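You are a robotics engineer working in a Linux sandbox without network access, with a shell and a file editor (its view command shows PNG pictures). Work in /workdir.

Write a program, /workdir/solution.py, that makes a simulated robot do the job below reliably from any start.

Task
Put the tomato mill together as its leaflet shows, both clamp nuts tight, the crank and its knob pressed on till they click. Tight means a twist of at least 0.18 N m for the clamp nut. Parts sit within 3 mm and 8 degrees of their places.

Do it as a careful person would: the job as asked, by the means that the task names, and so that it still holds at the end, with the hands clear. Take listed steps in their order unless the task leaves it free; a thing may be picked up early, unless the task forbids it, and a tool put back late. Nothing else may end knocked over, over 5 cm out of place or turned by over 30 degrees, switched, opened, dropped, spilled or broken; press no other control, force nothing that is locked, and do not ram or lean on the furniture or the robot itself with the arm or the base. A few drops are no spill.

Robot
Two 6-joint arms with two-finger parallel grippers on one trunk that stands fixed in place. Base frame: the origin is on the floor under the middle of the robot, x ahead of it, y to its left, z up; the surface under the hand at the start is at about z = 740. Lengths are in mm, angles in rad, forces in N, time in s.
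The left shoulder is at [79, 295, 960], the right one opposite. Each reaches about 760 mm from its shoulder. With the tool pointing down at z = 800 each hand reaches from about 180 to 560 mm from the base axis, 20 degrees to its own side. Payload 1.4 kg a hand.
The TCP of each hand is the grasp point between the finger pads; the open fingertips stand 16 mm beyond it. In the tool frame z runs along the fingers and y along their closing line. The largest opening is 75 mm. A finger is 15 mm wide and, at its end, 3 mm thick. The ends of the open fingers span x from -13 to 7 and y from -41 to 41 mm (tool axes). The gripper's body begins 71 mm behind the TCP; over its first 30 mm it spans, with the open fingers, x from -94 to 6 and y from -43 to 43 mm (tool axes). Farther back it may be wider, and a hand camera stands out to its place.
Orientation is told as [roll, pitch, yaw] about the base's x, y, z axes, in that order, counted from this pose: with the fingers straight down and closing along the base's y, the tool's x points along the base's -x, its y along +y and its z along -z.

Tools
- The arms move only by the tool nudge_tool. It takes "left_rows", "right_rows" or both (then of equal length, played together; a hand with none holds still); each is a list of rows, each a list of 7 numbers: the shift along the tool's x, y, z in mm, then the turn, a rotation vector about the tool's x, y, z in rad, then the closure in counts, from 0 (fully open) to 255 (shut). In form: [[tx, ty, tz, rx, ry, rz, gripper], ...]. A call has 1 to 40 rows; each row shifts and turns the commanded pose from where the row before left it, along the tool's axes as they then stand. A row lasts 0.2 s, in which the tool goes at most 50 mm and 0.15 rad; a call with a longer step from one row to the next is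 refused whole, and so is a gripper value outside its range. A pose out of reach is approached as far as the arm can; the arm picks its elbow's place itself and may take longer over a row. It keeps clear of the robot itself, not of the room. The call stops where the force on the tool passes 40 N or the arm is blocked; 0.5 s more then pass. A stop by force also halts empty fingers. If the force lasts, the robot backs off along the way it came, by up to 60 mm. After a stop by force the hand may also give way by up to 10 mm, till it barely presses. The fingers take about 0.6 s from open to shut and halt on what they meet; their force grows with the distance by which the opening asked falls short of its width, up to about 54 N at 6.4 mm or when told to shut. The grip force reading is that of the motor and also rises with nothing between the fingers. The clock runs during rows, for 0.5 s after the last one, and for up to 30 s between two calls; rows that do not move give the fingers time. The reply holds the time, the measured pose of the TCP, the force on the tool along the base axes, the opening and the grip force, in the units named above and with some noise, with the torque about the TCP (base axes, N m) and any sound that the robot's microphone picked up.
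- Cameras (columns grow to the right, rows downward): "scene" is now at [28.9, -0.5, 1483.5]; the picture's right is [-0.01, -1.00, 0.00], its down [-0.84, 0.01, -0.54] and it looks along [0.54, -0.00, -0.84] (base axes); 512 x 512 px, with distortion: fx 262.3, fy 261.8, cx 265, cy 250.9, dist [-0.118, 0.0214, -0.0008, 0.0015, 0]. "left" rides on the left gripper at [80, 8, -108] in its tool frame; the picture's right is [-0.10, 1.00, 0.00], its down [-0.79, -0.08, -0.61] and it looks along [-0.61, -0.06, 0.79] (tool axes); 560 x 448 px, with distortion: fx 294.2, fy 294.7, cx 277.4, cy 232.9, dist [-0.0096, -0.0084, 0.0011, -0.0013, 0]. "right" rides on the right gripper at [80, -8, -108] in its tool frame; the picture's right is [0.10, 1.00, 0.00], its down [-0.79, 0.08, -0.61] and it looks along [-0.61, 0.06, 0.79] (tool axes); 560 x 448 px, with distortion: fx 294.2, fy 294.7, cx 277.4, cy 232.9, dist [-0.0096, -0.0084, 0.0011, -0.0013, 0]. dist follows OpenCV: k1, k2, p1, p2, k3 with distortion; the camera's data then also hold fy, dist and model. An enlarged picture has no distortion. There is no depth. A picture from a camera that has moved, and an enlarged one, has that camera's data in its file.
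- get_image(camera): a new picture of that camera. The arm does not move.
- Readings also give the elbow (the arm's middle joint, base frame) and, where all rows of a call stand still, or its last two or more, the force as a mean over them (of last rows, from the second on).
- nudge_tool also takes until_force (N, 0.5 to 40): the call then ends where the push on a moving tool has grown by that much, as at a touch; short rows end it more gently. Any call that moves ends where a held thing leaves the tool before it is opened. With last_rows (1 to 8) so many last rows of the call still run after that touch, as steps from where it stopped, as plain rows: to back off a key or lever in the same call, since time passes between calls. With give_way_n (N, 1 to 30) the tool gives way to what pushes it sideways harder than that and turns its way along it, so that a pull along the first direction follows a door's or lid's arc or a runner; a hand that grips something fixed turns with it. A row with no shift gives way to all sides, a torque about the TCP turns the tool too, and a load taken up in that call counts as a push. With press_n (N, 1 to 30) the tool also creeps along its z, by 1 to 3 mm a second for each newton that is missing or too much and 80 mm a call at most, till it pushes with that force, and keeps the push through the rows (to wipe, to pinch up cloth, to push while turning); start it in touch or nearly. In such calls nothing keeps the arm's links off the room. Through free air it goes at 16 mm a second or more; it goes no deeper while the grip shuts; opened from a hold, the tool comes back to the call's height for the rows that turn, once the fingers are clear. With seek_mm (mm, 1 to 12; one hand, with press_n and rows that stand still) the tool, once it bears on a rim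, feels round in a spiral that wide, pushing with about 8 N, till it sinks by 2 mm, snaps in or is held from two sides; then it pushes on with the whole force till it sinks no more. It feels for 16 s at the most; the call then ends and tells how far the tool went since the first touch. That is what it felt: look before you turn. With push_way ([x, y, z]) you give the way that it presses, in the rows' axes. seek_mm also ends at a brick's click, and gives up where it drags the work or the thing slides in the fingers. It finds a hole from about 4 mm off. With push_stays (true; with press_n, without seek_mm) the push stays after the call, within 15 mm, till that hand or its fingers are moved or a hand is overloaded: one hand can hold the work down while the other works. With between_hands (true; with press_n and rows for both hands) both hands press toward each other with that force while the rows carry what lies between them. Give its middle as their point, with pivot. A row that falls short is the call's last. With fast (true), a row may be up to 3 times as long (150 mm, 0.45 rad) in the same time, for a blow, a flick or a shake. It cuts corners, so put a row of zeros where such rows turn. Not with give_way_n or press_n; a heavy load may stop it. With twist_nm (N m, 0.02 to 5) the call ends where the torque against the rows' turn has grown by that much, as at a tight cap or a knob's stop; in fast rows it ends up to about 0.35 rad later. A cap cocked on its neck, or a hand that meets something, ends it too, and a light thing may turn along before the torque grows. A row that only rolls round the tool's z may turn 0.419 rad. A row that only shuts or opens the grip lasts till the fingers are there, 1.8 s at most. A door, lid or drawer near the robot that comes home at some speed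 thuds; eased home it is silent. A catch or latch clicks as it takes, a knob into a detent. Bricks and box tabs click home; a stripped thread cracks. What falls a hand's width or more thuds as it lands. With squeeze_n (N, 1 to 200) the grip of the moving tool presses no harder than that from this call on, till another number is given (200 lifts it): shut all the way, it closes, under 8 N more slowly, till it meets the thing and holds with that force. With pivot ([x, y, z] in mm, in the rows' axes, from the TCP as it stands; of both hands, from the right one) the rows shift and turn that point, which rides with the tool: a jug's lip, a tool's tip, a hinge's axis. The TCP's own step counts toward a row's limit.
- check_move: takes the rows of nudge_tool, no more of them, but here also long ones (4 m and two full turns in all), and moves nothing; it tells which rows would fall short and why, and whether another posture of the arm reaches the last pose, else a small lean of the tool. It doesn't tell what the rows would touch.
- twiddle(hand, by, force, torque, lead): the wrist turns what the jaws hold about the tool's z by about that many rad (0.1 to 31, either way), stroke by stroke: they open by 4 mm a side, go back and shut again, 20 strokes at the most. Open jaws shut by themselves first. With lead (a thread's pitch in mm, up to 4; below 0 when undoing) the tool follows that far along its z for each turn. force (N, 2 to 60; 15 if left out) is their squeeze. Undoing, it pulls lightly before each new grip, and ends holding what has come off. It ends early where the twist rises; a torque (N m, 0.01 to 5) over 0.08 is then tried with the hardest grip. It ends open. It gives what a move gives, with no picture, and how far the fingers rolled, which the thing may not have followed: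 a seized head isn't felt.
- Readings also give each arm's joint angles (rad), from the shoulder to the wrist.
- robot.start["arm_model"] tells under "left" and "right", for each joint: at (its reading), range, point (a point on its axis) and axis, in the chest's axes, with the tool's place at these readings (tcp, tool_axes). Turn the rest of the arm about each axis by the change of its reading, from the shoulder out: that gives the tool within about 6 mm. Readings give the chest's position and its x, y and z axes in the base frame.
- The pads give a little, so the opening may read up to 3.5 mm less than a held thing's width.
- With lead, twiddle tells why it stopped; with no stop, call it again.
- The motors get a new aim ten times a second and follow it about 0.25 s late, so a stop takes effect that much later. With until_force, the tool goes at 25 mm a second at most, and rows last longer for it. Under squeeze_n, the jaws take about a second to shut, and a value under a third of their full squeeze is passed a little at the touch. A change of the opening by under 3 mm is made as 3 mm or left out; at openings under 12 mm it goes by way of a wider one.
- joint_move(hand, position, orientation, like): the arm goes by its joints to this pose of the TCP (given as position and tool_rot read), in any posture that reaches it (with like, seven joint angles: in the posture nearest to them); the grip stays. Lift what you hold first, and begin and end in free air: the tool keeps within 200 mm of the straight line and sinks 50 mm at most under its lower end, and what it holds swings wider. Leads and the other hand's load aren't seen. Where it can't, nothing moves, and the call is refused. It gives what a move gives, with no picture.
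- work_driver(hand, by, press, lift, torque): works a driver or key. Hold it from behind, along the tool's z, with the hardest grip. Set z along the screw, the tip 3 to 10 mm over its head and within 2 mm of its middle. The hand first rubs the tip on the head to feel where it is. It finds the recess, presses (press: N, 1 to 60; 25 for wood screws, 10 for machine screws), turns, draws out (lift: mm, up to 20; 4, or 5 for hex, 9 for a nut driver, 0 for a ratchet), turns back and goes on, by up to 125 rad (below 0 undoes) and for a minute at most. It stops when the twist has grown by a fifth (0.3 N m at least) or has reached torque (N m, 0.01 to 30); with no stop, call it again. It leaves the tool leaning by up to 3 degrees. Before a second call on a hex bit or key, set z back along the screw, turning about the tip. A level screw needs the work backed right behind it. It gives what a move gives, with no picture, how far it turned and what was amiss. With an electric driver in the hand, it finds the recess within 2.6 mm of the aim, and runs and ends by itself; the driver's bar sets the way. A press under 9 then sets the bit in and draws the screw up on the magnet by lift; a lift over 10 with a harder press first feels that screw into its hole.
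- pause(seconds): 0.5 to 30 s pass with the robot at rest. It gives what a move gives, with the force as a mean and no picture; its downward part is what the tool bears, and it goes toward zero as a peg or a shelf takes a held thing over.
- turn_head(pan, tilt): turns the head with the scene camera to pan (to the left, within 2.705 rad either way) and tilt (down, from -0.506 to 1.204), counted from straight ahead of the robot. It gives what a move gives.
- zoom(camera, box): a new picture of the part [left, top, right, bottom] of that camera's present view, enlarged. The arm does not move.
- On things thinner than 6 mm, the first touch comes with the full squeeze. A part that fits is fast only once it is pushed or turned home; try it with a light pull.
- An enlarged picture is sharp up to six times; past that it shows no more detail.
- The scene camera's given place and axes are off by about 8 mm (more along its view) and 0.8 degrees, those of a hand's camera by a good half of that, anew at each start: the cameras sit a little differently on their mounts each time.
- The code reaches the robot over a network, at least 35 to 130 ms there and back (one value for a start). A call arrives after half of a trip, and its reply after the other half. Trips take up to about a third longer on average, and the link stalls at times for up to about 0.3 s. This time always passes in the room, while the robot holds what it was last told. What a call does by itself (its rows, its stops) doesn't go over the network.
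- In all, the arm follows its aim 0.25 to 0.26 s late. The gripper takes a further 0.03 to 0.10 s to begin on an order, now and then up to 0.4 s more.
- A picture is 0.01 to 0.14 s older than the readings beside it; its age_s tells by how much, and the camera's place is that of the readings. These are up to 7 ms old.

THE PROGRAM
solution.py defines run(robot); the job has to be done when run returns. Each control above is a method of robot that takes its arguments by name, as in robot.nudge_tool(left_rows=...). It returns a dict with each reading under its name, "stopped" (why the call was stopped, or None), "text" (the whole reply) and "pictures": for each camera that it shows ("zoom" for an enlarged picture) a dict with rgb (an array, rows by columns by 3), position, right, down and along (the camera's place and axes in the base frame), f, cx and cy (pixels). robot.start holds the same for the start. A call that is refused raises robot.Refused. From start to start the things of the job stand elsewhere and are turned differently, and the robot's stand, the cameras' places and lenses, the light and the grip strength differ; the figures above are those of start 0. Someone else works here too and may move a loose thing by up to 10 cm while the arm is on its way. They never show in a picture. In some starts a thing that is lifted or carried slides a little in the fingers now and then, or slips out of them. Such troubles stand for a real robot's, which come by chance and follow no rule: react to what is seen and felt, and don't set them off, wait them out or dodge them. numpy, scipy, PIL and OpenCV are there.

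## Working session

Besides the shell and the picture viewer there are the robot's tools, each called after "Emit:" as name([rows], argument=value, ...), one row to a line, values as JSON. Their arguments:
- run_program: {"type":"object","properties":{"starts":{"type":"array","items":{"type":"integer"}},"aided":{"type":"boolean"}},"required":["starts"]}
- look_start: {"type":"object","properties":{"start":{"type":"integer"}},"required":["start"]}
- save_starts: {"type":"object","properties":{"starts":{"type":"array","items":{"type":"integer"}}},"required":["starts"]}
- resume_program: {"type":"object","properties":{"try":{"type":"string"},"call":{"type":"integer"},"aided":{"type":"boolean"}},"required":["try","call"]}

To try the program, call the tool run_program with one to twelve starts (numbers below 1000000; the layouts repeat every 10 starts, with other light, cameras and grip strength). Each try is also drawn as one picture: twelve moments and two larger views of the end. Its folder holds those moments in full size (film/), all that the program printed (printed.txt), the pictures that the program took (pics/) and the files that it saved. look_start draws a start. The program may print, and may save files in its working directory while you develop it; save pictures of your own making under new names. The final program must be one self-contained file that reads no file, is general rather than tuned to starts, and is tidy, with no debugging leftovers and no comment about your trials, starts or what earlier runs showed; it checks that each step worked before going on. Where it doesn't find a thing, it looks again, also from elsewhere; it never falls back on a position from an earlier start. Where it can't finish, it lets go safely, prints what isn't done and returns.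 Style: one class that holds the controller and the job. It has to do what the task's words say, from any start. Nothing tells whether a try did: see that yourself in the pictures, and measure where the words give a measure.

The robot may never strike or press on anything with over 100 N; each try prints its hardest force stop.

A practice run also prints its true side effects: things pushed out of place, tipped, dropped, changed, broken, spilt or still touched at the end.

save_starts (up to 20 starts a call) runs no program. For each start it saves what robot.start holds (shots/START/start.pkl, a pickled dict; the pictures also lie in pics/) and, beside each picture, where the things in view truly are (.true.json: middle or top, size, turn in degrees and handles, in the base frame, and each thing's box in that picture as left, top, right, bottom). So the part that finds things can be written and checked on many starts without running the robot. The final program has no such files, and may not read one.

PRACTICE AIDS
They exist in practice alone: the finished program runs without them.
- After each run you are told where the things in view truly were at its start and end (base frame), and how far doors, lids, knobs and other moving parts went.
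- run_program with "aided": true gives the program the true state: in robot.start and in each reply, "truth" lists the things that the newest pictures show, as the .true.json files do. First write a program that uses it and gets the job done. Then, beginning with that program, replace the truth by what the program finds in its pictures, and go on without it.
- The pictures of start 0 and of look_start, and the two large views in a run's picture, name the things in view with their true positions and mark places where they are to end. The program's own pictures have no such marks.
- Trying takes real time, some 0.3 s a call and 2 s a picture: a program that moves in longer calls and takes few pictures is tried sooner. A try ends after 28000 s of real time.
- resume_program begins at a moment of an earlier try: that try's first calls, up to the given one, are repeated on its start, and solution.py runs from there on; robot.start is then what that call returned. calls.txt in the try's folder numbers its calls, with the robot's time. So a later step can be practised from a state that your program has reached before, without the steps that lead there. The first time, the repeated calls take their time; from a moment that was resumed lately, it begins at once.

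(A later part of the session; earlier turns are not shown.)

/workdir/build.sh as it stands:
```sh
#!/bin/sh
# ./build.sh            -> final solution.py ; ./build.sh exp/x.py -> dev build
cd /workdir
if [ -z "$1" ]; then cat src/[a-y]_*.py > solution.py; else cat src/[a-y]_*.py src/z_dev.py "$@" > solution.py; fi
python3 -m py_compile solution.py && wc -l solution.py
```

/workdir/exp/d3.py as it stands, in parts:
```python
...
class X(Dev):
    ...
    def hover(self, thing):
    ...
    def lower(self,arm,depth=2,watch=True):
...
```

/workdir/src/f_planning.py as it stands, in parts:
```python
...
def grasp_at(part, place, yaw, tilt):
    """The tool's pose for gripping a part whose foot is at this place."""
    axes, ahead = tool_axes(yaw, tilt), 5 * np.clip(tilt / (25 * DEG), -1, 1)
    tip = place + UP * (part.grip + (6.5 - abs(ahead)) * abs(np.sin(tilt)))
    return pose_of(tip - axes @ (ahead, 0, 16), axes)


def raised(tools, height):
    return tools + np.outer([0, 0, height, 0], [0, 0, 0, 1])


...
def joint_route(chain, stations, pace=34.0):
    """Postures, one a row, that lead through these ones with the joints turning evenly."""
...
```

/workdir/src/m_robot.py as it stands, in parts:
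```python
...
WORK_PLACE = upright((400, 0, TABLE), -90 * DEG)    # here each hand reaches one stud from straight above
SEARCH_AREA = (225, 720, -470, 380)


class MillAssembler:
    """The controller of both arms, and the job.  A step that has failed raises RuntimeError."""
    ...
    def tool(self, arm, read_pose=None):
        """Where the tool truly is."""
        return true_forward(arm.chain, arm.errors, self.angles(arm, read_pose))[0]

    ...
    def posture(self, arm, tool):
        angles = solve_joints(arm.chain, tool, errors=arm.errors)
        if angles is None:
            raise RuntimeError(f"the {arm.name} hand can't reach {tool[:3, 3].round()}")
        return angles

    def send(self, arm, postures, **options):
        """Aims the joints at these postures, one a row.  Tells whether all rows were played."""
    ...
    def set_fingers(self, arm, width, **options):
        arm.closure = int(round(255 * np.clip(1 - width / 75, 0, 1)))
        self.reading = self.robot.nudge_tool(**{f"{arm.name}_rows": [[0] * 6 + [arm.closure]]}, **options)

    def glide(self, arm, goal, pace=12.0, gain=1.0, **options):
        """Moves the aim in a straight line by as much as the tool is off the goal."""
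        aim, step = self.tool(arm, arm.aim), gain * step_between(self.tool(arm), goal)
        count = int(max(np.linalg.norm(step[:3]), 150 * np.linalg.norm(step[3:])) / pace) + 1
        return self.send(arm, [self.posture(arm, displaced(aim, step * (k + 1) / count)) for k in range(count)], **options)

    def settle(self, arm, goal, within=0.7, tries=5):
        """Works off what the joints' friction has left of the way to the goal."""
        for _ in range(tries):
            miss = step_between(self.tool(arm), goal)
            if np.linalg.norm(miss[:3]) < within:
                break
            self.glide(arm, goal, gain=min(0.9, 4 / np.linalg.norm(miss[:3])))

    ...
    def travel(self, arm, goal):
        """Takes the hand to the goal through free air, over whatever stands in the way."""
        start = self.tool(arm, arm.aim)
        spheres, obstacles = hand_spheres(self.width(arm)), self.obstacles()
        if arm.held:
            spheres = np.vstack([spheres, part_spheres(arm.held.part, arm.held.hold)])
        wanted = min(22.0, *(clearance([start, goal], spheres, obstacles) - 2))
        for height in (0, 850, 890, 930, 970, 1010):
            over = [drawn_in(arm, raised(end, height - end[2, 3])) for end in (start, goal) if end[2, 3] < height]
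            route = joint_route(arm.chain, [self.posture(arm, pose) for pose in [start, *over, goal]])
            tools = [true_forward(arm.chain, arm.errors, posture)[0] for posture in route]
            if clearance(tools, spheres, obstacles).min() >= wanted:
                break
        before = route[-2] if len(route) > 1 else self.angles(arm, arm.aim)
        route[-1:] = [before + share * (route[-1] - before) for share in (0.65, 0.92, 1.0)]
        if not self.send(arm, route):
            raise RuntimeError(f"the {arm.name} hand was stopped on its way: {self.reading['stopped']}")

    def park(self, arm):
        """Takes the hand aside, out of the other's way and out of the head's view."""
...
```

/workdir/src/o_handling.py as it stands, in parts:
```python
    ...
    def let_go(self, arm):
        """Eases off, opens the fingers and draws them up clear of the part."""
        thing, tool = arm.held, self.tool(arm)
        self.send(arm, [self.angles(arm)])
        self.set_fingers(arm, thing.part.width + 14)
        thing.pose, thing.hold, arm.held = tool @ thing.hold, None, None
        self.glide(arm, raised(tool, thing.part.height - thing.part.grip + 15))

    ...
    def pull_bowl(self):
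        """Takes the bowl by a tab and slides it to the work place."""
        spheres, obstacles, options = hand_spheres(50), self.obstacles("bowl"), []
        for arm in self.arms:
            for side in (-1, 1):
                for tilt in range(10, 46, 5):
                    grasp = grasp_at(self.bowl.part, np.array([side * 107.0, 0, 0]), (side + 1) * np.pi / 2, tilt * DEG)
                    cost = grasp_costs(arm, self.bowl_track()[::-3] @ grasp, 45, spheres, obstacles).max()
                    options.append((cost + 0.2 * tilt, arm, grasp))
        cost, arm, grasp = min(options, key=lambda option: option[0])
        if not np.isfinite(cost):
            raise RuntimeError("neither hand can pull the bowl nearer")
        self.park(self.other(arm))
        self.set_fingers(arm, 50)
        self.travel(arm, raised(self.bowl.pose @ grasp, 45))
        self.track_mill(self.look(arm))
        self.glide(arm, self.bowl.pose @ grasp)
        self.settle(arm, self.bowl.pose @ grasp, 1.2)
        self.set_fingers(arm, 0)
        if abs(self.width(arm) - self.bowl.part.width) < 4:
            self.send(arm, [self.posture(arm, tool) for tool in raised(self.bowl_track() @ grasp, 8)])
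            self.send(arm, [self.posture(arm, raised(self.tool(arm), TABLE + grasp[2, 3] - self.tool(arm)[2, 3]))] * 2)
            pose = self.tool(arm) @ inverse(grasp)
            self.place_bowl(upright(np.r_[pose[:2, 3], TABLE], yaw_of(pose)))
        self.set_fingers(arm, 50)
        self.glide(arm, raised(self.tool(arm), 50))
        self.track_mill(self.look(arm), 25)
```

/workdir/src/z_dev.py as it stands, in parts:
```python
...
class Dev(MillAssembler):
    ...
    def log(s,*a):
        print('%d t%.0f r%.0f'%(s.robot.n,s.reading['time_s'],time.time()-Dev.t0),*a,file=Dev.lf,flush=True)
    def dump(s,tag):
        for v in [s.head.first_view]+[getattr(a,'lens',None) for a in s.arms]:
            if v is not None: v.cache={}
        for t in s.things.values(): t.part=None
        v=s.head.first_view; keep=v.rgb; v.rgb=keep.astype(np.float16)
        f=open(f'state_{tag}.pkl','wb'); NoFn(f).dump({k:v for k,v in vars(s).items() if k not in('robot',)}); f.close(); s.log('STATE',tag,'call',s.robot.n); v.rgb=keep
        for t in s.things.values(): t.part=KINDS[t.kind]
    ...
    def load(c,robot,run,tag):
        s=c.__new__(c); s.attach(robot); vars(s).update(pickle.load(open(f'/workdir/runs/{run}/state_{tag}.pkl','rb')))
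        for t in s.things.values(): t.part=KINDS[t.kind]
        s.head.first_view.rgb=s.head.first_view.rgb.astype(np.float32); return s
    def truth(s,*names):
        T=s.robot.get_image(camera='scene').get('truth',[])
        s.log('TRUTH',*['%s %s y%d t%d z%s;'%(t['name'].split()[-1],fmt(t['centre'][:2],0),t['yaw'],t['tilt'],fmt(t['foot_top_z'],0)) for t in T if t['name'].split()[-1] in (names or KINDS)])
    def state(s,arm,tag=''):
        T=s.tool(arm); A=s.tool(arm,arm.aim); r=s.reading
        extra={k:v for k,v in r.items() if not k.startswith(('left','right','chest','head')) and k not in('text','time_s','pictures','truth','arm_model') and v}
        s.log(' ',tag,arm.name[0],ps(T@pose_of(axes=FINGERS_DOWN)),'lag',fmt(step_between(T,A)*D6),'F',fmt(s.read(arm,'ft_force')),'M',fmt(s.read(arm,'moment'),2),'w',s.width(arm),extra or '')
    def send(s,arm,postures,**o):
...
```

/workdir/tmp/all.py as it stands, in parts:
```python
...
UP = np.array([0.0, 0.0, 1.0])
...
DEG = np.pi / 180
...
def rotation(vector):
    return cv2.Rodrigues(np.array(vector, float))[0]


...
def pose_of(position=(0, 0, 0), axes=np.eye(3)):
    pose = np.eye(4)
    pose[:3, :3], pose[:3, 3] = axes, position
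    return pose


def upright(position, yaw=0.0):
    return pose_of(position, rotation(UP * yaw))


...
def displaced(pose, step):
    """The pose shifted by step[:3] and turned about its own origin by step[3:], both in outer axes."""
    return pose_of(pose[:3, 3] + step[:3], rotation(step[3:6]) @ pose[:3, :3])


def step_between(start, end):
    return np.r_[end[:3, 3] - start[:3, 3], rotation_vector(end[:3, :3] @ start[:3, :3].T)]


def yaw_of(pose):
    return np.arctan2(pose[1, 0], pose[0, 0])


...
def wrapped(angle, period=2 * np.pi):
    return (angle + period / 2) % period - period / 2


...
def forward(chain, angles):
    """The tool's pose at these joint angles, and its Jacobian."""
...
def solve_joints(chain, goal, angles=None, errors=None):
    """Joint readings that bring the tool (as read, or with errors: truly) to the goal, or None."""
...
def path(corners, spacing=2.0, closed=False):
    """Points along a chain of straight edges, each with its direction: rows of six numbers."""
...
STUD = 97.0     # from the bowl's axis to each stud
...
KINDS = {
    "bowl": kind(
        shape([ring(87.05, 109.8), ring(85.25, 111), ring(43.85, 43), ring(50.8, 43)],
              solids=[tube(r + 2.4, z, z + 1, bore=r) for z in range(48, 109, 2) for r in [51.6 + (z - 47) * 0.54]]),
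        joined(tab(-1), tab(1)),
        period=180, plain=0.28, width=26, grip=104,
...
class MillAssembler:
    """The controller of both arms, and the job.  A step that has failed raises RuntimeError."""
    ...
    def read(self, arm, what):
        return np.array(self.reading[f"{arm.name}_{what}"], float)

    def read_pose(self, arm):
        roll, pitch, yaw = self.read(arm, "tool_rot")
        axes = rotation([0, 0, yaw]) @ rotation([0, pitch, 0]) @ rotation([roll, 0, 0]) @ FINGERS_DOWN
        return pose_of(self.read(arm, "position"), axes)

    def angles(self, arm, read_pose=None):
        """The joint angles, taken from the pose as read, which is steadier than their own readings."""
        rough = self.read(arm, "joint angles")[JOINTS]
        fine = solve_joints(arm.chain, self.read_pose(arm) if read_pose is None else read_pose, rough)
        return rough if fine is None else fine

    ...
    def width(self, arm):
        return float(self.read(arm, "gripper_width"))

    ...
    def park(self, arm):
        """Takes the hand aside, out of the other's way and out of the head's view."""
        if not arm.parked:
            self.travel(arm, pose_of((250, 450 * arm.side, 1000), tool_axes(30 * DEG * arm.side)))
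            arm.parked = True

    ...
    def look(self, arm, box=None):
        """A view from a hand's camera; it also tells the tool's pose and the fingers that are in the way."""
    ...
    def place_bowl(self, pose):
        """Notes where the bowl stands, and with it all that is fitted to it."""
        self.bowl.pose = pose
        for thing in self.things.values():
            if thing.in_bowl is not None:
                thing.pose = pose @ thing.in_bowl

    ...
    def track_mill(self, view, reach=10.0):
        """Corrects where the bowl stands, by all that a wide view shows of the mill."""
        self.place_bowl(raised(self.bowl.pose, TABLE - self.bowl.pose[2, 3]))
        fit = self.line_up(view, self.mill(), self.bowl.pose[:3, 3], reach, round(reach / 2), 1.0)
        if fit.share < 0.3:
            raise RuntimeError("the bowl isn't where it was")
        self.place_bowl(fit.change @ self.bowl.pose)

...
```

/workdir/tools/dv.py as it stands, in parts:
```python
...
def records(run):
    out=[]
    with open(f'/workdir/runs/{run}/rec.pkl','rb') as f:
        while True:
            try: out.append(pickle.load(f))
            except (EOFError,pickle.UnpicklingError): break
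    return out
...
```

```bash
cd /workdir && cat runs/018_start21/log.txt | sed 's/nut \[656[^;]*;//; s/ r[0-9]* / /'| cut -c1-190
```

```text
1 t631   grip l [392.2 111.2 877.7] y-112.7 l0.6 lag [-0.1 0.3 -0.1 0.0 -0.0 -0.2] F [-1.8 2.2 -0.7] M [-0.01 -0.07 -0.14] w 25.8 
2 t632   mv2 l [392.3 111.2 877.8] y-113.1 l0.6 lag [-0.2 0.3 -0.1 0.0 0.1 -2.1] F [0.5 -0.5 0.8] M [-0.14 -0.15 0.09] w 25.8 
3 t633   mv2 l [392.6 111.1 878.0] y-114.9 l0.5 lag [-0.5 0.5 -0.3 0.1 0.0 -2.6] F [1.6 -2.3 1.0] M [-0.11 -0.22 0.10] w 25.8 
4 t633 TRUTH bowl [451 21] y-176 t0 z[740 870];  nut [393 114] y140 t0 z[858 873];
5 t634   mv2 l [393.1 111.9 878.0] y-116.9 l0.6 lag [-1.0 -0.4 -0.4 0.0 -0.0 -2.8] F [0.0 -0.1 2.8] M [-0.28 -0.22 0.18] w 25.8 
6 t635   mv2 l [393.1 112.1 877.8] y-119.3 l0.6 lag [-1.0 -0.6 -0.2 0.1 0.1 -2.7] F [0.4 0.2 0.5] M [-0.10 -0.11 0.22] w 25.8 
7 t635 TRUTH bowl [451 21] y-176 t0 z[740 870];  nut [394 114] y136 t0 z[858 873];
8 t636   mv2 l [394.5 109.9 877.9] y-123.1 l0.5 lag [-2.4 1.6 -0.2 0.3 0.1 -1.2] F [1.9 -1.6 1.9] M [0.32 0.34 0.12] w 25.8 
9 t637   mv2 l [394.9 109.3 877.6] y-125.5 l0.6 lag [-2.8 2.2 0.0 0.6 0.3 -1.1] F [2.0 -1.5 0.1] M [0.30 0.28 0.08] w 25.8 
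10 t637 TRUTH bowl [442 12] y178 t1 z[740 872];  nut [395 112] y129 t1 z[858 873];
11 t639   mv2 l [395.4 108.1 877.7] y-127.8 l0.7 lag [-3.3 3.5 -0.1 0.5 0.4 -1.1] F [1.7 -3.2 1.7] M [0.36 0.32 0.12] w 25.8 
12 t640   mv2 l [395.4 107.1 877.8] y-130.0 l1.0 lag [-3.3 4.4 -0.2 0.7 0.7 -1.2] F [2.4 -2.3 1.1] M [0.31 0.26 0.15] w 25.8 
13 t640 TRUTH bowl [436 6] y174 t1 z[739 874];  nut [396 109] y125 t1 z[858 873];
14 t641   mv2 l [395.7 105.5 878.1] y-132.5 l1.1 lag [-3.6 6.0 -0.5 0.9 0.7 -1.0] F [3.6 -3.4 0.4] M [0.29 0.29 0.15] w 25.8 
15 t642   mv2 l [396.3 105.5 877.9] y-134.5 l1.2 lag [-4.2 6.0 -0.2 1.0 0.7 -1.3] F [1.7 -3.5 1.0] M [0.30 0.22 0.09] w 25.8 
16 t642 TRUTH bowl [428 0] y169 t1 z[739 875];  nut [397 106] y120 t1 z[858 873];
17 t643   mv2 l [396.4 104.8 878.0] y-137.1 l1.5 lag [-4.3 6.7 -0.4 1.3 0.9 -1.0] F [2.0 -2.5 1.0] M [0.30 0.19 0.11] w 25.8 
18 t644   mv2 l [396.3 104.1 878.2] y-139.4 l1.8 lag [-4.2 7.4 -0.6 1.6 1.0 -0.9] F [2.4 -2.6 -0.3] M [0.32 0.06 0.12] w 25.8 
19 t644 TRUTH bowl [420 -5] y164 t2 z[738 879];  nut [396 104] y115 t2 z[858 874];
20 t645   mv2 l [396.3 102.7 878.0] y-141.8 l2.1 lag [-4.2 8.8 -0.4 1.7 1.2 -0.9] F [3.0 -3.1 1.5] M [0.29 0.15 0.16] w 25.8 
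21 t646   mv2 l [396.1 101.7 878.1] y-144.1 l2.3 lag [-4.0 9.8 -0.5 2.0 1.2 -0.9] F [2.9 -2.5 0.1] M [0.28 0.11 0.15] w 25.8 
22 t646 TRUTH bowl [412 -9] y160 t2 z[738 881];  nut [396 102] y110 t2 z[858 874];
23 t647   mv2 l [396.6 100.8 878.0] y-146.4 l2.3 lag [-4.5 10.7 -0.4 2.0 1.2 -0.8] F [1.8 -2.5 0.1] M [0.27 0.16 0.11] w 25.8 
24 t648   mv2 l [396.1 99.7 878.3] y-148.8 l2.1 lag [-4.0 11.8 -0.7 1.9 1.0 -0.7] F [1.2 -3.7 -0.4] M [0.32 0.07 0.13] w 25.8 
25 t648 TRUTH bowl [403 -12] y156 t2 z[738 882];  nut [396 99] y106 t2 z[858 874];
26 t650   mv2 l [396.3 98.3 878.0] y-151.5 l2.3 lag [-4.2 13.2 -0.4 2.1 1.1 -0.3] F [1.2 -3.6 0.6] M [0.31 0.07 0.17] w 25.8 
27 t650   mv2 l [395.9 97.7 878.4] y-153.9 l2.6 lag [-3.7 13.8 -0.7 2.3 1.1 -0.2] F [1.0 -3.8 1.4] M [0.29 0.10 0.13] w 25.8 
28 t650 TRUTH bowl [394 -15] y151 t3 z[738 883];  nut [396 97] y101 t3 z[858 875];
29 t652   mv2 l [395.2 97.7 878.4] y-155.0 l2.6 lag [-3.1 13.8 -0.8 2.3 1.2 -1.4] F [0.3 -2.7 -0.3] M [0.25 0.03 0.16] w 25.8 
30 t653   mv2 l [395.1 97.7 878.4] y-155.0 l2.6 lag [-3.0 13.8 -0.8 2.3 1.2 -3.7] F [-0.1 -2.3 0.0] M [0.25 0.06 0.15] w 25.8 
31 t653 TRUTH bowl [392 -15] y150 t3 z[737 884];  nut [395 97] y99 t3 z[858 875];
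32 t654   mv2 l [394.9 97.3 878.6] y-155.1 l2.7 lag [-2.8 14.2 -0.9 2.2 1.4 -5.8] F [2.2 -3.6 0.3] M [0.26 0.08 0.12] w 25.8 
33 t655   mv2 l [394.4 97.1 878.5] y-155.2 l2.6 lag [-2.2 14.4 -0.8 2.1 1.3 -8.0] F [0.4 -3.1 -0.8] M [0.29 -0.01 0.11] w 25.8 
34 t655 TRUTH bowl [391 -15] y150 t3 z[738 883];  nut [395 96] y99 t3 z[858 875];
35 t656   mv2 l [393.8 96.0 879.1] y-155.9 l2.5 lag [-1.7 15.5 -1.5 1.8 1.5 -9.7] F [0.5 -3.5 -0.1] M [0.28 0.00 0.20] w 25.8 
36 t657   mv2 l [393.7 95.8 878.9] y-155.9 l2.5 lag [-1.6 15.7 -1.3 1.8 1.4 -12.0] F [0.4 -2.7 -0.5] M [0.28 0.02 0.12] w 25.8 
37 t657 TRUTH bowl [390 -16] y150 t2 z[738 882];  nut [394 95] y99 t2 z[859 875];
```

```bash
cd /workdir && cat > tools/stiff.py <<'E'
import sys; sys.path.insert(0,'/workdir/tools')
from dv import *
def data(run,hand,a,b):
    R=records(run); st=pickle.load(open('/workdir/shots/1/start.pkl','rb')); m=MillAssembler(SimpleNamespace(start=st)); arm=m.arms[hand]
    m.reading=R[a][2]; aim=m.read_pose(arm); D=[];T=[]
    for n,kw,rep in R[a+1:b+1]:
        if n!='nudge_tool': continue
        for r in kw.get(arm.name+'_rows',[]): aim=aim@pose_of(r[:3],rotation(r[3:6]))
        m.reading=rep; q=m.angles(arm); J=forward(arm.chain,q)[1]
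        w=np.r_[m.read(arm,'ft_force')/1000,m.read(arm,'moment')]
        D.append(solve_joints(arm.chain,aim,q)-q); T.append(-J.T@w)
    return np.array(D),np.array(T)
if __name__=='__main__':
    D,T=data(sys.argv[1],*map(int,sys.argv[2:]))
    for k in range(6):
        p=np.polyfit(D[:,k],T[:,k],1); print(k,'K %.1f off %.2f'%tuple(p),'range dq %.3f tau %.2f'%(np.ptp(D[:,k]),np.ptp(T[:,k])),'res %.3f'%np.std(T[:,k]-np.polyval(p,D[:,k])))
E
python3 tools/stiff.py 018_start21 0 0 27; python3 tools/stiff.py 017_start21 0 115 134
```

```text
0 K 48.4 off -0.09 range dq 0.019 tau 1.31 res 0.243
1 K -59.4 off -0.13 range dq 0.010 tau 1.76 res 0.343
2 K 50.9 off 0.19 range dq 0.016 tau 2.40 res 0.437
3 K 8.8 off 0.28 range dq 0.043 tau 1.44 res 0.274
4 K 6.5 off -0.05 range dq 0.021 tau 0.30 res 0.090
5 K 5.7 off 0.15 range dq 0.041 tau 0.29 res 0.052
0 K -21.5 off 0.20 range dq 0.003 tau 0.73 res 0.205
1 K -17.4 off 0.17 range dq 0.005 tau 0.78 res 0.219
2 K -4.3 off 0.72 range dq 0.009 tau 1.05 res 0.297
3 K 18.3 off 0.45 range dq 0.009 tau 0.76 res 0.228
4 K 35.5 off -0.09 range dq 0.005 tau 0.40 res 0.107
5 K 5.1 off 0.08 range dq 0.026 tau 0.18 res 0.048
```

```bash
cd /workdir
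python3 - <<'E'
import re
p='/workdir/src/m_robot.py'; s=open(p).read()
s=s.replace('''    def settle(self, arm, goal, within=0.7, tries=5):''','''    def nudge(self, arm, steps, **options):
        """Displaces the aim by each of these steps in turn, all counted from where it is now."""
        aim = self.tool(arm, arm.aim)
        return self.send(arm, [self.posture(arm, displaced(aim, np.asarray(step, float))) for step in steps], **options)

    def twist(self, arm, angle, **options):
        """Turns the tool about the upright through its grasp point."""
        turns = np.linspace(0, angle, int(abs(angle) / 0.14) + 2)[1:]
        return self.nudge(arm, [(0, 0, 0, 0, 0, turn) for turn in turns], **options)

    def lag(self, arm):
        """The step from the tool to its aim."""
        return step_between(self.tool(arm), self.tool(arm, arm.aim))

    def ease_off(self, arm):
        """Takes the aim back to the tool, so that the arm pushes on nothing."""
        self.send(arm, joint_route(arm.chain, [self.angles(arm, arm.aim), self.angles(arm)], 12))

    def trim_aim(self, arm):
        """Corrects the reckoning of the aim: in free air, it is never far from the tool."""
        read = self.read_pose(arm)
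        arm.aim = displaced(read, np.clip(step_between(read, arm.aim), -FREE_LAG, FREE_LAG))

    def settle(self, arm, goal, within=1.0, tries=4):''')
s=s.replace('''was stopped on its way: {self.reading['stopped']}")
''','''was stopped on its way: {self.reading['stopped']}")
        self.trim_aim(arm)
''')
s=s.replace('''SEARCH_AREA = (225, 720, -470, 380)
''','''SEARCH_AREA = (225, 720, -470, 380)
FREE_LAG = np.r_[[2.0] * 3, [0.5 * DEG] * 3]        # how far friction alone keeps the tool from its aim
STIFFNESS = np.array([80e3, 80e3, 80e3, 10e3, 10e3, 10e3])      # of the joints, in N mm to the rad
''')
open(p,'w').write(s)
p='/workdir/src/f_planning.py'; s=open(p).read()
s=s.replace('''def raised(tools, height):''','''def tab_grasp(side, tilt):
    """The tool's pose in the bowl's frame for gripping one of its two tabs from outside."""
    return grasp_at(KINDS["bowl"], np.array([side * 106.0, 0, 0]), (side + 1) * np.pi / 2, tilt)


def raised(tools, height):''')
open(p,'w').write(s)
p='/workdir/src/o_handling.py'; s=open(p).read()
s=s.replace('''grasp = grasp_at(self.bowl.part, np.array([side * 107.0, 0, 0]), (side + 1) * np.pi / 2, tilt * DEG)''','grasp = tab_grasp(side, tilt * DEG)')
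s=s.replace('''        self.send(arm, [self.angles(arm)])
        self.set_fingers(arm, thing.part.width + 14)''','''        self.ease_off(arm)
        self.set_fingers(arm, thing.part.width + 14)''')
open(p,'w').write(s)
E
cat >> exp/d3.py <<'E'
    def steady_bowl(self, arm):
        grasp = self.bowl.pose @ tab_grasp(-arm.side, 35 * DEG)
        self.set_fingers(arm, 50)
        self.travel(arm, grasp @ pose_of((0, 0, -45)))
        self.glide(arm, grasp)
        self.settle(arm, grasp)
        self.set_fingers(arm, 0, squeeze_n=25)
    def release_bowl(self, arm):
        self.ease_off(arm)
        self.set_fingers(arm, 50, squeeze_n=200)
        self.glide(arm, self.tool(arm) @ pose_of((0, 0, -45)))
    def screw_down(self, arm, nut):
        away = self.tool(arm)[:3, 3] - arm.chain.points[0]
        middle = np.arctan2(away[1], away[0])
        roll = lambda: wrapped(yaw_of(self.tool(arm)) + np.pi - middle)
        self.nudge(arm, [(0, 0, -3 - self.lag(arm)[2], 0, 0, 0)])
        turned = 0
        for _ in range(14):
            before = roll()
            free = self.twist(arm, -114 * DEG - before, twist_nm=0.12)
            turned += before - roll(); self.log('turned', turned); self.truth('bowl', 'nut', 'bar')
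            if not free:
                return
            self.ease_off(arm)
            self.set_fingers(arm, 40); arm.held = nut.hold = None
            self.twist(arm, 114 * DEG - roll()); self.trim_aim(arm)
            place = (self.bowl.pose @ nut.local)[:3, 3] + UP * (max(6 - turned / 6.283, 0) + 1.5)
            self.settle(arm, grasp_at(nut.part, place, middle + roll(), 0), 1.5, 2)
            self.set_fingers(arm, 0, squeeze_n=20)
E
cat > exp/r.py <<'E'
def run(robot):
    import traceback
    m=X.load(robot,'017_start21','stop9')
    try:
        L,R=m.arms
        m.set_fingers(L,42,squeeze_n=200); m.glide(L,raised(m.tool(L),40)); m.trim_aim(L)
        t=m.things['nut 2']; t.in_bowl=t.local; m.place_bowl(m.bowl.pose)
        m.track_mill(m.look(L)); m.work_place=m.bowl.pose
        t=m.things['nut 1']
        m.seats=lambda t: ([m.work_place@upright((STUD,0,t.part.seat))],[R])
        arm=m.hover(t); m.lower(arm,14,False); del m.seats
        m.steady_bowl(L); m.dump('held')
        m.screw_down(R,t); m.dump('snug')
        m.set_fingers(arm,0,squeeze_n=200)
        for j in range(24):
            m.nudge(arm,[(0,0,0,0,0,-0.04)]*2)
            if j%2==1: m.truth('bowl','nut')
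    except Exception: m.log(traceback.format_exc()); print('EXC')
E
./build.sh exp/d3.py exp/r.py
```

```text
1519 solution.py
```

Emit:
resume_program(try="017_start21", call=417, aided=true)

```text
start 21: the program ran to its end; ended at 924 s after 169 calls; force stops 0; side effects: mill bridge is still touched; mill nut0 is still touched; mill nut1 is still touched; picture: runs/019_start21/film.png
truly, at the start (base frame, mm): tomato mill bowl middle [565.0, -22.0, 805.0], turned -88.0 degrees; sieve disc middle [353.0, -139.0, 751.0], turned 116.0 degrees; mill paddle middle [538.0, -247.0, 789.0], turned 84.0 degrees; bridge bar middle [568.0, -345.0, 754.0], turned 7.0 degrees; bearing bush middle [405.0, -15.0, 748.0], turned -21.0 degrees; clamp nut middle [656.0, 172.0, 747.0], turned 141.0 degrees; clamp nut middle [446.0, 154.0, 747.0], turned -166.0 degrees; mill crank middle [354.0, 222.0, 753.0], turned 169.0 degrees; crank knob middle [360.0, 104.0, 760.0], turned 58.0 degrees; mozzarella slice middle [457.0, 278.0, 754.0], turned -90.0 degrees; mozzarella slice middle [460.0, 342.0, 754.0], turned 90.0 degrees; sausage slice middle [523.0, 278.0, 754.0], turned -53.0 degrees; tomato half middle [526.0, 342.0, 756.0], turned 127.0 degrees; prep board middle [557.0, 310.0, 744.0], turned -90.0 degrees; sausage slice middle [589.0, 278.0, 754.0], turned -16.0 degrees; tomato half middle [592.0, 342.0, 756.0], turned 164.0 degrees
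truly, at the end (base frame, mm): tomato mill bowl middle [449.0, 19.0, 805.0], turned -176.0 degrees; sieve disc middle [400.0, 16.0, 795.0], turned 160.0 degrees; mill paddle middle [400.0, 16.0, 835.0], turned -176.0 degrees; bridge bar middle [400.0, 16.0, 855.0], turned 94.0 degrees; bearing bush middle [400.0, 16.0, 858.0], turned -6.0 degrees; clamp nut middle [406.0, -81.0, 865.0], turned 37.0 degrees; clamp nut middle [392.0, 112.0, 865.0], turned 140.0 degrees; mill crank middle [354.0, 222.0, 753.0], turned 169.0 degrees; crank knob middle [261.0, 139.0, 760.0], turned 27.0 degrees; mozzarella slice middle [457.0, 278.0, 754.0], turned -90.0 degrees; sausage slice middle [523.0, 278.0, 754.0], turned -53.0 degrees; mozzarella slice middle [460.0, 342.0, 754.0], turned 90.0 degrees; prep board middle [557.0, 310.0, 744.0], turned -90.0 degrees; tomato half middle [526.0, 342.0, 756.0], turned 127.0 degrees; tomato half middle [592.0, 342.0, 756.0], turned 164.0 degrees; sausage slice middle [655.0, 278.0, 754.0], turned 21.0 degrees
```

```bash
cd /workdir && grep -vE " mv[0-9]+ | grip " runs/019_start21/log.txt | sed 's/ r[0-9]* / /'| cut -c1-200; tail -40 runs/019_start21/log.txt | grep -E " mv|grip" |  sed 's/ r[0-9]* / /'| cut -c1-200
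```

```text
3 t632   fit track_mill [398.8 14.1 739.9] y-0.3 l0.0 share 0.45 n510
3 t632 PICK nut 1 left [653.9 166.1 740.0] y0.0 l0.0 tool [648.9 167.0 760.3] y-10.0 l35.0 goal [380.0 -180.0 740.0] y-30.0 l0.0 cost 18.9
6 t639   learn False
6 t639   fit nut [657.7 166.5 740.0] y5.6 l0.0 share 0.59 n186
14 t653   fit nut [7.5 0.0 15.9] y168.7 l145.6 share 0.80 n158
14 t653   hold change [1.27 0.04 -2.64 0.32 -0.38 0.54]
19 t659 PICK nut 1 right [380.9 -180.4 740.0] y-30.0 l0.0 tool [380.9 -180.4 759.5] y10.0 l0.0 goal [406.0 -82.7 857.4] y-5.8 l0.0 cost 4.2
23 t672   learn (30, 0.07, '[0.11 -0.30 -0.04 -0.03 0.02 -0.03]')
23 t672   fit nut [383.7 -181.1 740.0] y-30.6 l0.0 share 0.52 n182
30 t682   fit track_mill [397.8 17.0 739.9] y0.5 l0.0 share 0.50 n820
31 t682   fit nut [-1.0 0.2 18.4] y-141.2 l179.9 share 0.75 n180
31 t682   hold change [-0.16 0.25 0.21 0.12 0.13 -1.06]
31 t682   fit hover [403.8 -80.4 869.9] y0.0 l0.0 share 0.66 n46
31 t682    peg [-2.00 -0.71 0.00]
34 t685   fit hover [404.8 -80.8 857.4] y-0.0 l0.0 share 0.51 n741
34 t685    low [1.06 -0.44 0.00]
34 t685    height 15.1 lag 1.0 off [2.0 -0.2]
35 t686    height 14.5 lag 1.2 off [2.6 -0.0]
36 t687    height 13.3 lag 0.6 off [0.3 -0.3]
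37 t688    height 13.3 lag 2.6 off [-0.2 -0.6]
38 t689    height 12.2 lag 3.6 off [-1.2 -0.7]
39 t689    height 12.1 lag 4.2 off [-1.1 -0.9]
40 t690    height 12.3 lag 5.0 off [-1.1 -0.7]
41 t691    height 12.1 lag 5.5 off [-1.0 -0.7]
42 t692    height 12.2 lag 6.3 off [-0.8 -0.9]
43 t693    height 12.0 lag 6.8 off [-0.9 -0.5]
44 t694    height 8.7 lag 4.2 off [0.2 0.4]
45 t694    height 5.8 lag 6.1 off [0.1 0.4]
46 t695    height 5.6 lag 8.8 off [-0.2 0.4]
47 t695 TRUTH bowl [450 21] y-176 t0 z[740 870]; nut [407 -80] y130 t0 z[864 879]; nut [393 114] y142 t0 z[858 873];
51 t708 STATE held call 51
53 t713 turned 2.0070315520329807
54 t713 TRUTH bowl [450 20] y-176 t0 z[740 871]; bar [401 17] y94 t0 z[853 858]; nut [407 -81] y16 t0 z[864 879]; nut [393 113] y141 t0 z[858 873];
61 t731 turned 5.97153391088597
62 t731 TRUTH bowl [450 20] y-175 t0 z[740 870]; bar [401 17] y95 t0 z[853 858]; nut [408 -80] y148 t0 z[863 878]; nut [392 113] y141 t0 z[858 873];
69 t750 turned 9.929636745303384
70 t750 TRUTH bowl [450 20] y-175 t0 z[740 870]; bar [401 17] y95 t0 z[853 858]; nut [408 -80] y-79 t0 z[862 877]; nut [392 113] y141 t0 z[858 873];
77 t769 turned 13.895654358676637
78 t769 TRUTH bowl [450 20] y-175 t0 z[740 870]; bar [401 17] y95 t0 z[853 858]; nut [408 -80] y56 t0 z[862 877]; nut [392 113] y141 t0 z[858 873];
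85 t788 turned 17.8614687235491
86 t788 TRUTH bowl [450 20] y-175 t0 z[740 870]; bar [401 17] y95 t0 z[853 858]; nut [408 -80] y-171 t0 z[861 876]; nut [392 113] y141 t0 z[858 873];
93 t806 turned 21.832428874713433
94 t806 TRUTH bowl [450 20] y-175 t0 z[740 870]; bar [401 17] y95 t0 z[853 858]; nut [408 -80] y-39 t0 z[860 875]; nut [392 113] y141 t0 z[858 873];
101 t824 turned 25.795257319547833
102 t824 TRUTH bowl [450 20] y-175 t0 z[740 870]; bar [401 17] y95 t0 z[853 858]; nut [408 -80] y97 t0 z[860 875]; nut [392 113] y141 t0 z[858 873];
109 t843 turned 29.75605497911281
110 t843 TRUTH bowl [450 20] y-175 t0 z[740 870]; bar [401 17] y95 t0 z[853 858]; nut [408 -81] y-130 t0 z[859 874]; nut [392 113] y141 t0 z[858 873];
117 t862 turned 33.730795847876905
118 t862 TRUTH bowl [450 20] y-175 t0 z[740 870]; bar [401 17] y95 t0 z[853 858]; nut [409 -81] y1 t0 z[859 874]; nut [392 113] y141 t0 z[858 873];
123 t880 turned 37.69408687665806
124 t880 TRUTH bowl [450 20] y-175 t0 z[740 870]; bar [401 17] y95 t0 z[853 858]; nut [408 -81] y135 t0 z[858 873]; nut [392 113] y141 t0 z[858 873];
131 t896 turned 38.70008275379432
132 t896 TRUTH bowl [450 20] y-175 t0 z[740 870]; bar [400 17] y95 t0 z[853 858]; nut [408 -81] y89 t0 z[858 873]; nut [392 112] y141 t0 z[858 873];
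132 t896 STATE snug call 132
136 t899 TRUTH bowl [450 20] y-175 t0 z[740 870]; nut [408 -81] y86 t0 z[858 873]; nut [392 113] y141 t0 z[858 873];
139 t901 TRUTH bowl [450 20] y-175 t0 z[740 870]; nut [408 -81] y82 t0 z[858 873]; nut [392 112] y141 t0 z[858 873];
142 t904 TRUTH bowl [450 20] y-175 t0 z[740 870]; nut [408 -81] y77 t0 z[858 873]; nut [392 112] y141 t0 z[858 873];
145 t906 TRUTH bowl [450 20] y-175 t0 z[740 870]; nut [407 -81] y73 t0 z[858 873]; nut [392 112] y141 t0 z[858 873];
148 t908 TRUTH bowl [450 20] y-175 t0 z[740 870]; nut [407 -81] y69 t0 z[858 873]; nut [392 112] y141 t0 z[858 873];
151 t910 TRUTH bowl [450 20] y-175 t0 z[740 870]; nut [407 -81] y64 t0 z[858 873]; nut [392 112] y141 t0 z[858 873];
154 t912 TRUTH bowl [450 19] y-176 t0 z[740 870]; nut [407 -81] y60 t0 z[858 873]; nut [392 112] y140 t0 z[858 873];
157 t915 TRUTH bowl [450 19] y-176 t0 z[740 870]; nut [407 -81] y55 t0 z[858 873]; nut [392 112] y140 t0 z[858 873];
160 t917 TRUTH bowl [450 19] y-176 t0 z[740 870]; nut [407 -81] y51 t0 z[858 873]; nut [392 112] y140 t0 z[858 873];
163 t919 TRUTH bowl [449 19] y-176 t0 z[740 870]; nut [406 -81] y46 t0 z[858 873]; nut [392 112] y140 t0 z[858 873];
166 t921 TRUTH bowl [449 19] y-176 t0 z[740 870]; nut [406 -81] y42 t0 z[858 873]; nut [392 112] y140 t0 z[858 873];
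169 t924 TRUTH bowl [449 19] y-176 t0 z[740 870]; nut [406 -81] y37 t0 z[858 873]; nut [392 112] y140 t0 z[858 873];
133 t897   grip r [405.7 -81.2 879.3] y88.5 l0.6 lag [-0.3 0.8 0.4 -0.0 -0.1 0.1] F [0.4 0.2 1.2] M [-0.09 0.24 -0.04] w 25.6 
134 t898   mv2 r [405.6 -81.8 879.5] y88.0 l0.7 lag [-0.2 1.4 0.1 0.1 -0.1 -1.7] F [0.1 -1.6 0.7] M [-0.04 0.13 0.08] w 25.6 
135 t899   mv2 r [405.8 -81.9 879.3] y85.5 l0.7 lag [-0.4 1.5 0.3 0.2 -0.4 -1.5] F [-5.2 -4.2 0.0] M [0.22 -0.35 0.22] w 25.6 
137 t900   mv2 r [405.8 -82.1 879.4] y83.6 l0.8 lag [-0.3 1.6 0.3 0.2 -0.3 -1.9] F [-3.8 -2.7 0.5] M [0.17 -0.23 0.14] w 25.6 
138 t901   mv2 r [405.7 -82.2 879.3] y81.3 l0.8 lag [-0.3 1.8 0.4 0.2 -0.3 -1.9] F [-3.5 -3.8 0.3] M [0.11 0.05 0.15] w 25.6 
140 t903   mv2 r [405.8 -82.0 879.4] y78.8 l0.8 lag [-0.4 1.5 0.3 0.2 -0.2 -1.7] F [-1.3 -0.6 0.1] M [0.01 0.07 0.12] w 25.6 
141 t904   mv2 r [405.9 -82.1 879.5] y76.7 l0.8 lag [-0.4 1.6 0.2 0.2 -0.1 -1.8] F [0.0 0.2 -0.3] M [-0.10 0.29 0.12] w 25.6 
143 t905   mv2 r [405.5 -81.7 879.2] y74.7 l0.7 lag [-0.1 1.3 0.5 0.0 -0.0 -2.2] F [-1.9 -2.3 -0.1] M [-0.12 0.42 0.19] w 25.6 
144 t906   mv2 r [405.1 -82.1 879.4] y72.4 l0.7 lag [0.3 1.7 0.3 0.1 -0.1 -2.1] F [-0.8 -0.9 0.2] M [0.10 0.28 0.13] w 25.6 
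146 t907   mv2 r [404.9 -82.6 879.3] y69.9 l0.7 lag [0.5 2.1 0.3 0.1 -0.2 -1.9] F [-4.4 -3.4 0.8] M [0.23 -0.13 0.20] w 25.6 
147 t908   mv2 r [405.0 -82.5 879.8] y67.9 l0.6 lag [0.4 2.1 -0.1 0.0 -0.0 -2.2] F [2.7 1.0 0.5] M [-0.06 0.44 0.20] w 25.6 
149 t909   mv2 r [404.8 -82.4 879.3] y65.4 l0.8 lag [0.7 2.0 0.4 0.2 -0.2 -2.0] F [-2.7 -4.1 0.6] M [0.22 -0.06 0.19] w 25.6 
150 t910   mv2 r [405.6 -82.4 879.7] y62.9 l0.9 lag [-0.2 2.0 -0.1 0.3 -0.2 -1.8] F [1.6 0.5 0.5] M [0.02 -0.07 0.14] w 25.6 
152 t912   mv2 r [405.3 -82.5 879.4] y61.2 l0.8 lag [0.1 2.1 0.3 0.1 -0.1 -2.4] F [1.2 0.0 0.5] M [-0.20 0.31 0.14] w 25.6 
153 t912   mv2 r [405.1 -82.8 879.5] y58.9 l0.7 lag [0.3 2.3 0.2 0.0 -0.1 -2.4] F [0.3 -0.5 -0.1] M [-0.20 0.30 0.17] w 25.6 
155 t914   mv2 r [404.9 -82.8 879.5] y56.5 l0.6 lag [0.5 2.4 0.2 -0.0 0.0 -2.3] F [0.2 -0.6 -0.1] M [-0.14 0.32 0.17] w 25.6 
156 t915   mv2 r [404.8 -82.9 879.5] y54.1 l0.8 lag [0.6 2.5 0.2 0.1 -0.0 -2.2] F [-3.1 -2.8 -0.6] M [0.13 -0.07 0.24] w 25.6 
158 t916   mv2 r [405.0 -82.7 879.5] y52.1 l0.8 lag [0.4 2.3 0.2 0.1 0.1 -2.5] F [0.7 -0.3 -0.7] M [0.12 0.36 0.17] w 25.6 
159 t917   mv2 r [404.9 -82.9 879.4] y49.7 l0.8 lag [0.5 2.5 0.3 0.2 -0.1 -2.4] F [-0.9 -1.0 0.2] M [0.14 -0.09 0.19] w 25.6 
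161 t918   mv2 r [404.9 -82.6 879.7] y47.4 l0.6 lag [0.5 2.2 -0.0 -0.0 -0.0 -2.3] F [2.2 1.3 1.4] M [-0.07 0.22 0.23] w 25.6 
162 t919   mv2 r [404.7 -83.0 879.6] y45.0 l0.7 lag [0.7 2.6 0.1 0.1 -0.0 -2.2] F [1.8 1.1 1.3] M [0.01 0.24 0.17] w 25.6 
164 t920   mv2 r [403.9 -83.2 879.2] y42.6 l0.8 lag [1.5 2.8 0.5 0.2 -0.1 -2.1] F [-2.7 -3.7 0.1] M [0.19 0.18 0.19] w 25.6 
165 t921   mv2 r [404.5 -82.9 879.5] y40.5 l0.8 lag [0.9 2.5 0.2 0.1 -0.2 -2.4] F [-0.2 -1.4 -0.7] M [0.13 0.23 0.16] w 25.6 
167 t922   mv2 r [404.4 -83.0 879.6] y38.3 l1.0 lag [1.0 2.6 0.1 0.2 -0.3 -2.4] F [-1.3 -2.5 -0.2] M [0.33 0.11 0.18] w 25.6 
168 t924   mv2 r [404.8 -82.7 879.7] y36.0 l0.8 lag [0.6 2.3 0.0 0.1 -0.2 -2.4] F [0.6 -0.5 -0.5] M [0.31 0.16 0.17] w 25.6 
```

```bash
cd /workdir && python3 - <<'E'
p='/workdir/src/z_dev.py'; s=open(p).read()
s=s.replace("""'w',s.width(arm),extra""","""'t6 %.2f'%((s.read(arm,'moment')+np.cross(s.read_pose(arm)[:3,0]*0.044,s.read(arm,'ft_force')))@-s.read_pose(arm)[:3,2]),'w',s.width(arm),extra""")
open(p,'w').write(s)
E
cat > exp/r.py <<'E'
def run(robot):
    import traceback
    m=X.load(robot,'019_start21','snug')
    try:
        L,R=m.arms; arm=R
        m.set_fingers(arm,0,squeeze_n=200)
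        for j in range(19):
            m.twist(arm,-0.2)
            if j%3==2: m.truth('bowl','nut')
            if m.read(arm,'moment')[2]>1.0: break
        m.ease_off(R); m.set_fingers(R,42); m.glide(R,raised(m.tool(R),40)); m.trim_aim(R)
        m.release_bowl(L); m.park(L)
        t=m.things['nut 1']; t.in_bowl=t.local; m.place_bowl(m.bowl.pose)
        v=m.look(R); m.track_mill(v); m.work_place=m.bowl.pose; m.truth(); m.dump('nuts')
        t=m.things['crank']
        arm=m.hover(t); m.dump('over'); m.lower(arm,9); m.dump('on')
    except Exception: m.log(traceback.format_exc()); print('EXC')
E
./build.sh exp/d3.py exp/r.py
```

```text
1518 solution.py
```

Emit:
resume_program(try="019_start21", call=549, aided=true)

```text
start 21: the program ran to its end; ended at 972 s after 68 calls; force stops 0; side effects: mill crank is still touched; picture: runs/020_start21/film.png
truly, at the start (base frame, mm): tomato mill bowl middle [565.0, -22.0, 805.0], turned -88.0 degrees; sieve disc middle [353.0, -139.0, 751.0], turned 116.0 degrees; mill paddle middle [538.0, -247.0, 789.0], turned 84.0 degrees; bridge bar middle [568.0, -345.0, 754.0], turned 7.0 degrees; bearing bush middle [405.0, -15.0, 748.0], turned -21.0 degrees; clamp nut middle [656.0, 172.0, 747.0], turned 141.0 degrees; clamp nut middle [446.0, 154.0, 747.0], turned -166.0 degrees; mill crank middle [354.0, 222.0, 753.0], turned 169.0 degrees; crank knob middle [360.0, 104.0, 760.0], turned 58.0 degrees; mozzarella slice middle [457.0, 278.0, 754.0], turned -90.0 degrees; mozzarella slice middle [460.0, 342.0, 754.0], turned 90.0 degrees; sausage slice middle [523.0, 278.0, 754.0], turned -53.0 degrees; tomato half middle [526.0, 342.0, 756.0], turned 127.0 degrees; prep board middle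 [557.0, 310.0, 744.0], turned -90.0 degrees; sausage slice middle [589.0, 278.0, 754.0], turned -16.0 degrees; tomato half middle [592.0, 342.0, 756.0], turned 164.0 degrees
truly, at the end (base frame, mm): tomato mill bowl middle [448.0, 16.0, 805.0], turned -175.0 degrees; sieve disc middle [399.0, 12.0, 794.0], turned 161.0 degrees; mill paddle middle [400.0, 12.0, 835.0], turned -176.0 degrees; bridge bar middle [399.0, 12.0, 855.0], turned 96.0 degrees; bearing bush middle [399.0, 12.0, 858.0], turned -5.0 degrees; clamp nut middle [407.0, -85.0, 865.0], turned -48.0 degrees; clamp nut middle [389.0, 108.0, 865.0], turned 141.0 degrees; mill crank middle [373.0, 10.0, 886.0], turned -175.0 degrees; crank knob middle [261.0, 139.0, 760.0], turned 27.0 degrees; mozzarella slice middle [457.0, 278.0, 754.0], turned -90.0 degrees; sausage slice middle [523.0, 278.0, 754.0], turned -53.0 degrees; sausage slice middle [589.0, 278.0, 754.0], turned -16.0 degrees; prep board middle [557.0, 310.0, 744.0], turned -90.0 degrees; sausage slice middle [655.0, 278.0, 754.0], turned 21.0 degrees; wooden rest middle [568.0, -345.0, 746.0], turned 7.0 degrees; leaflet middle [807.0, -139.0, 873.0], turned -91.0 degrees
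```

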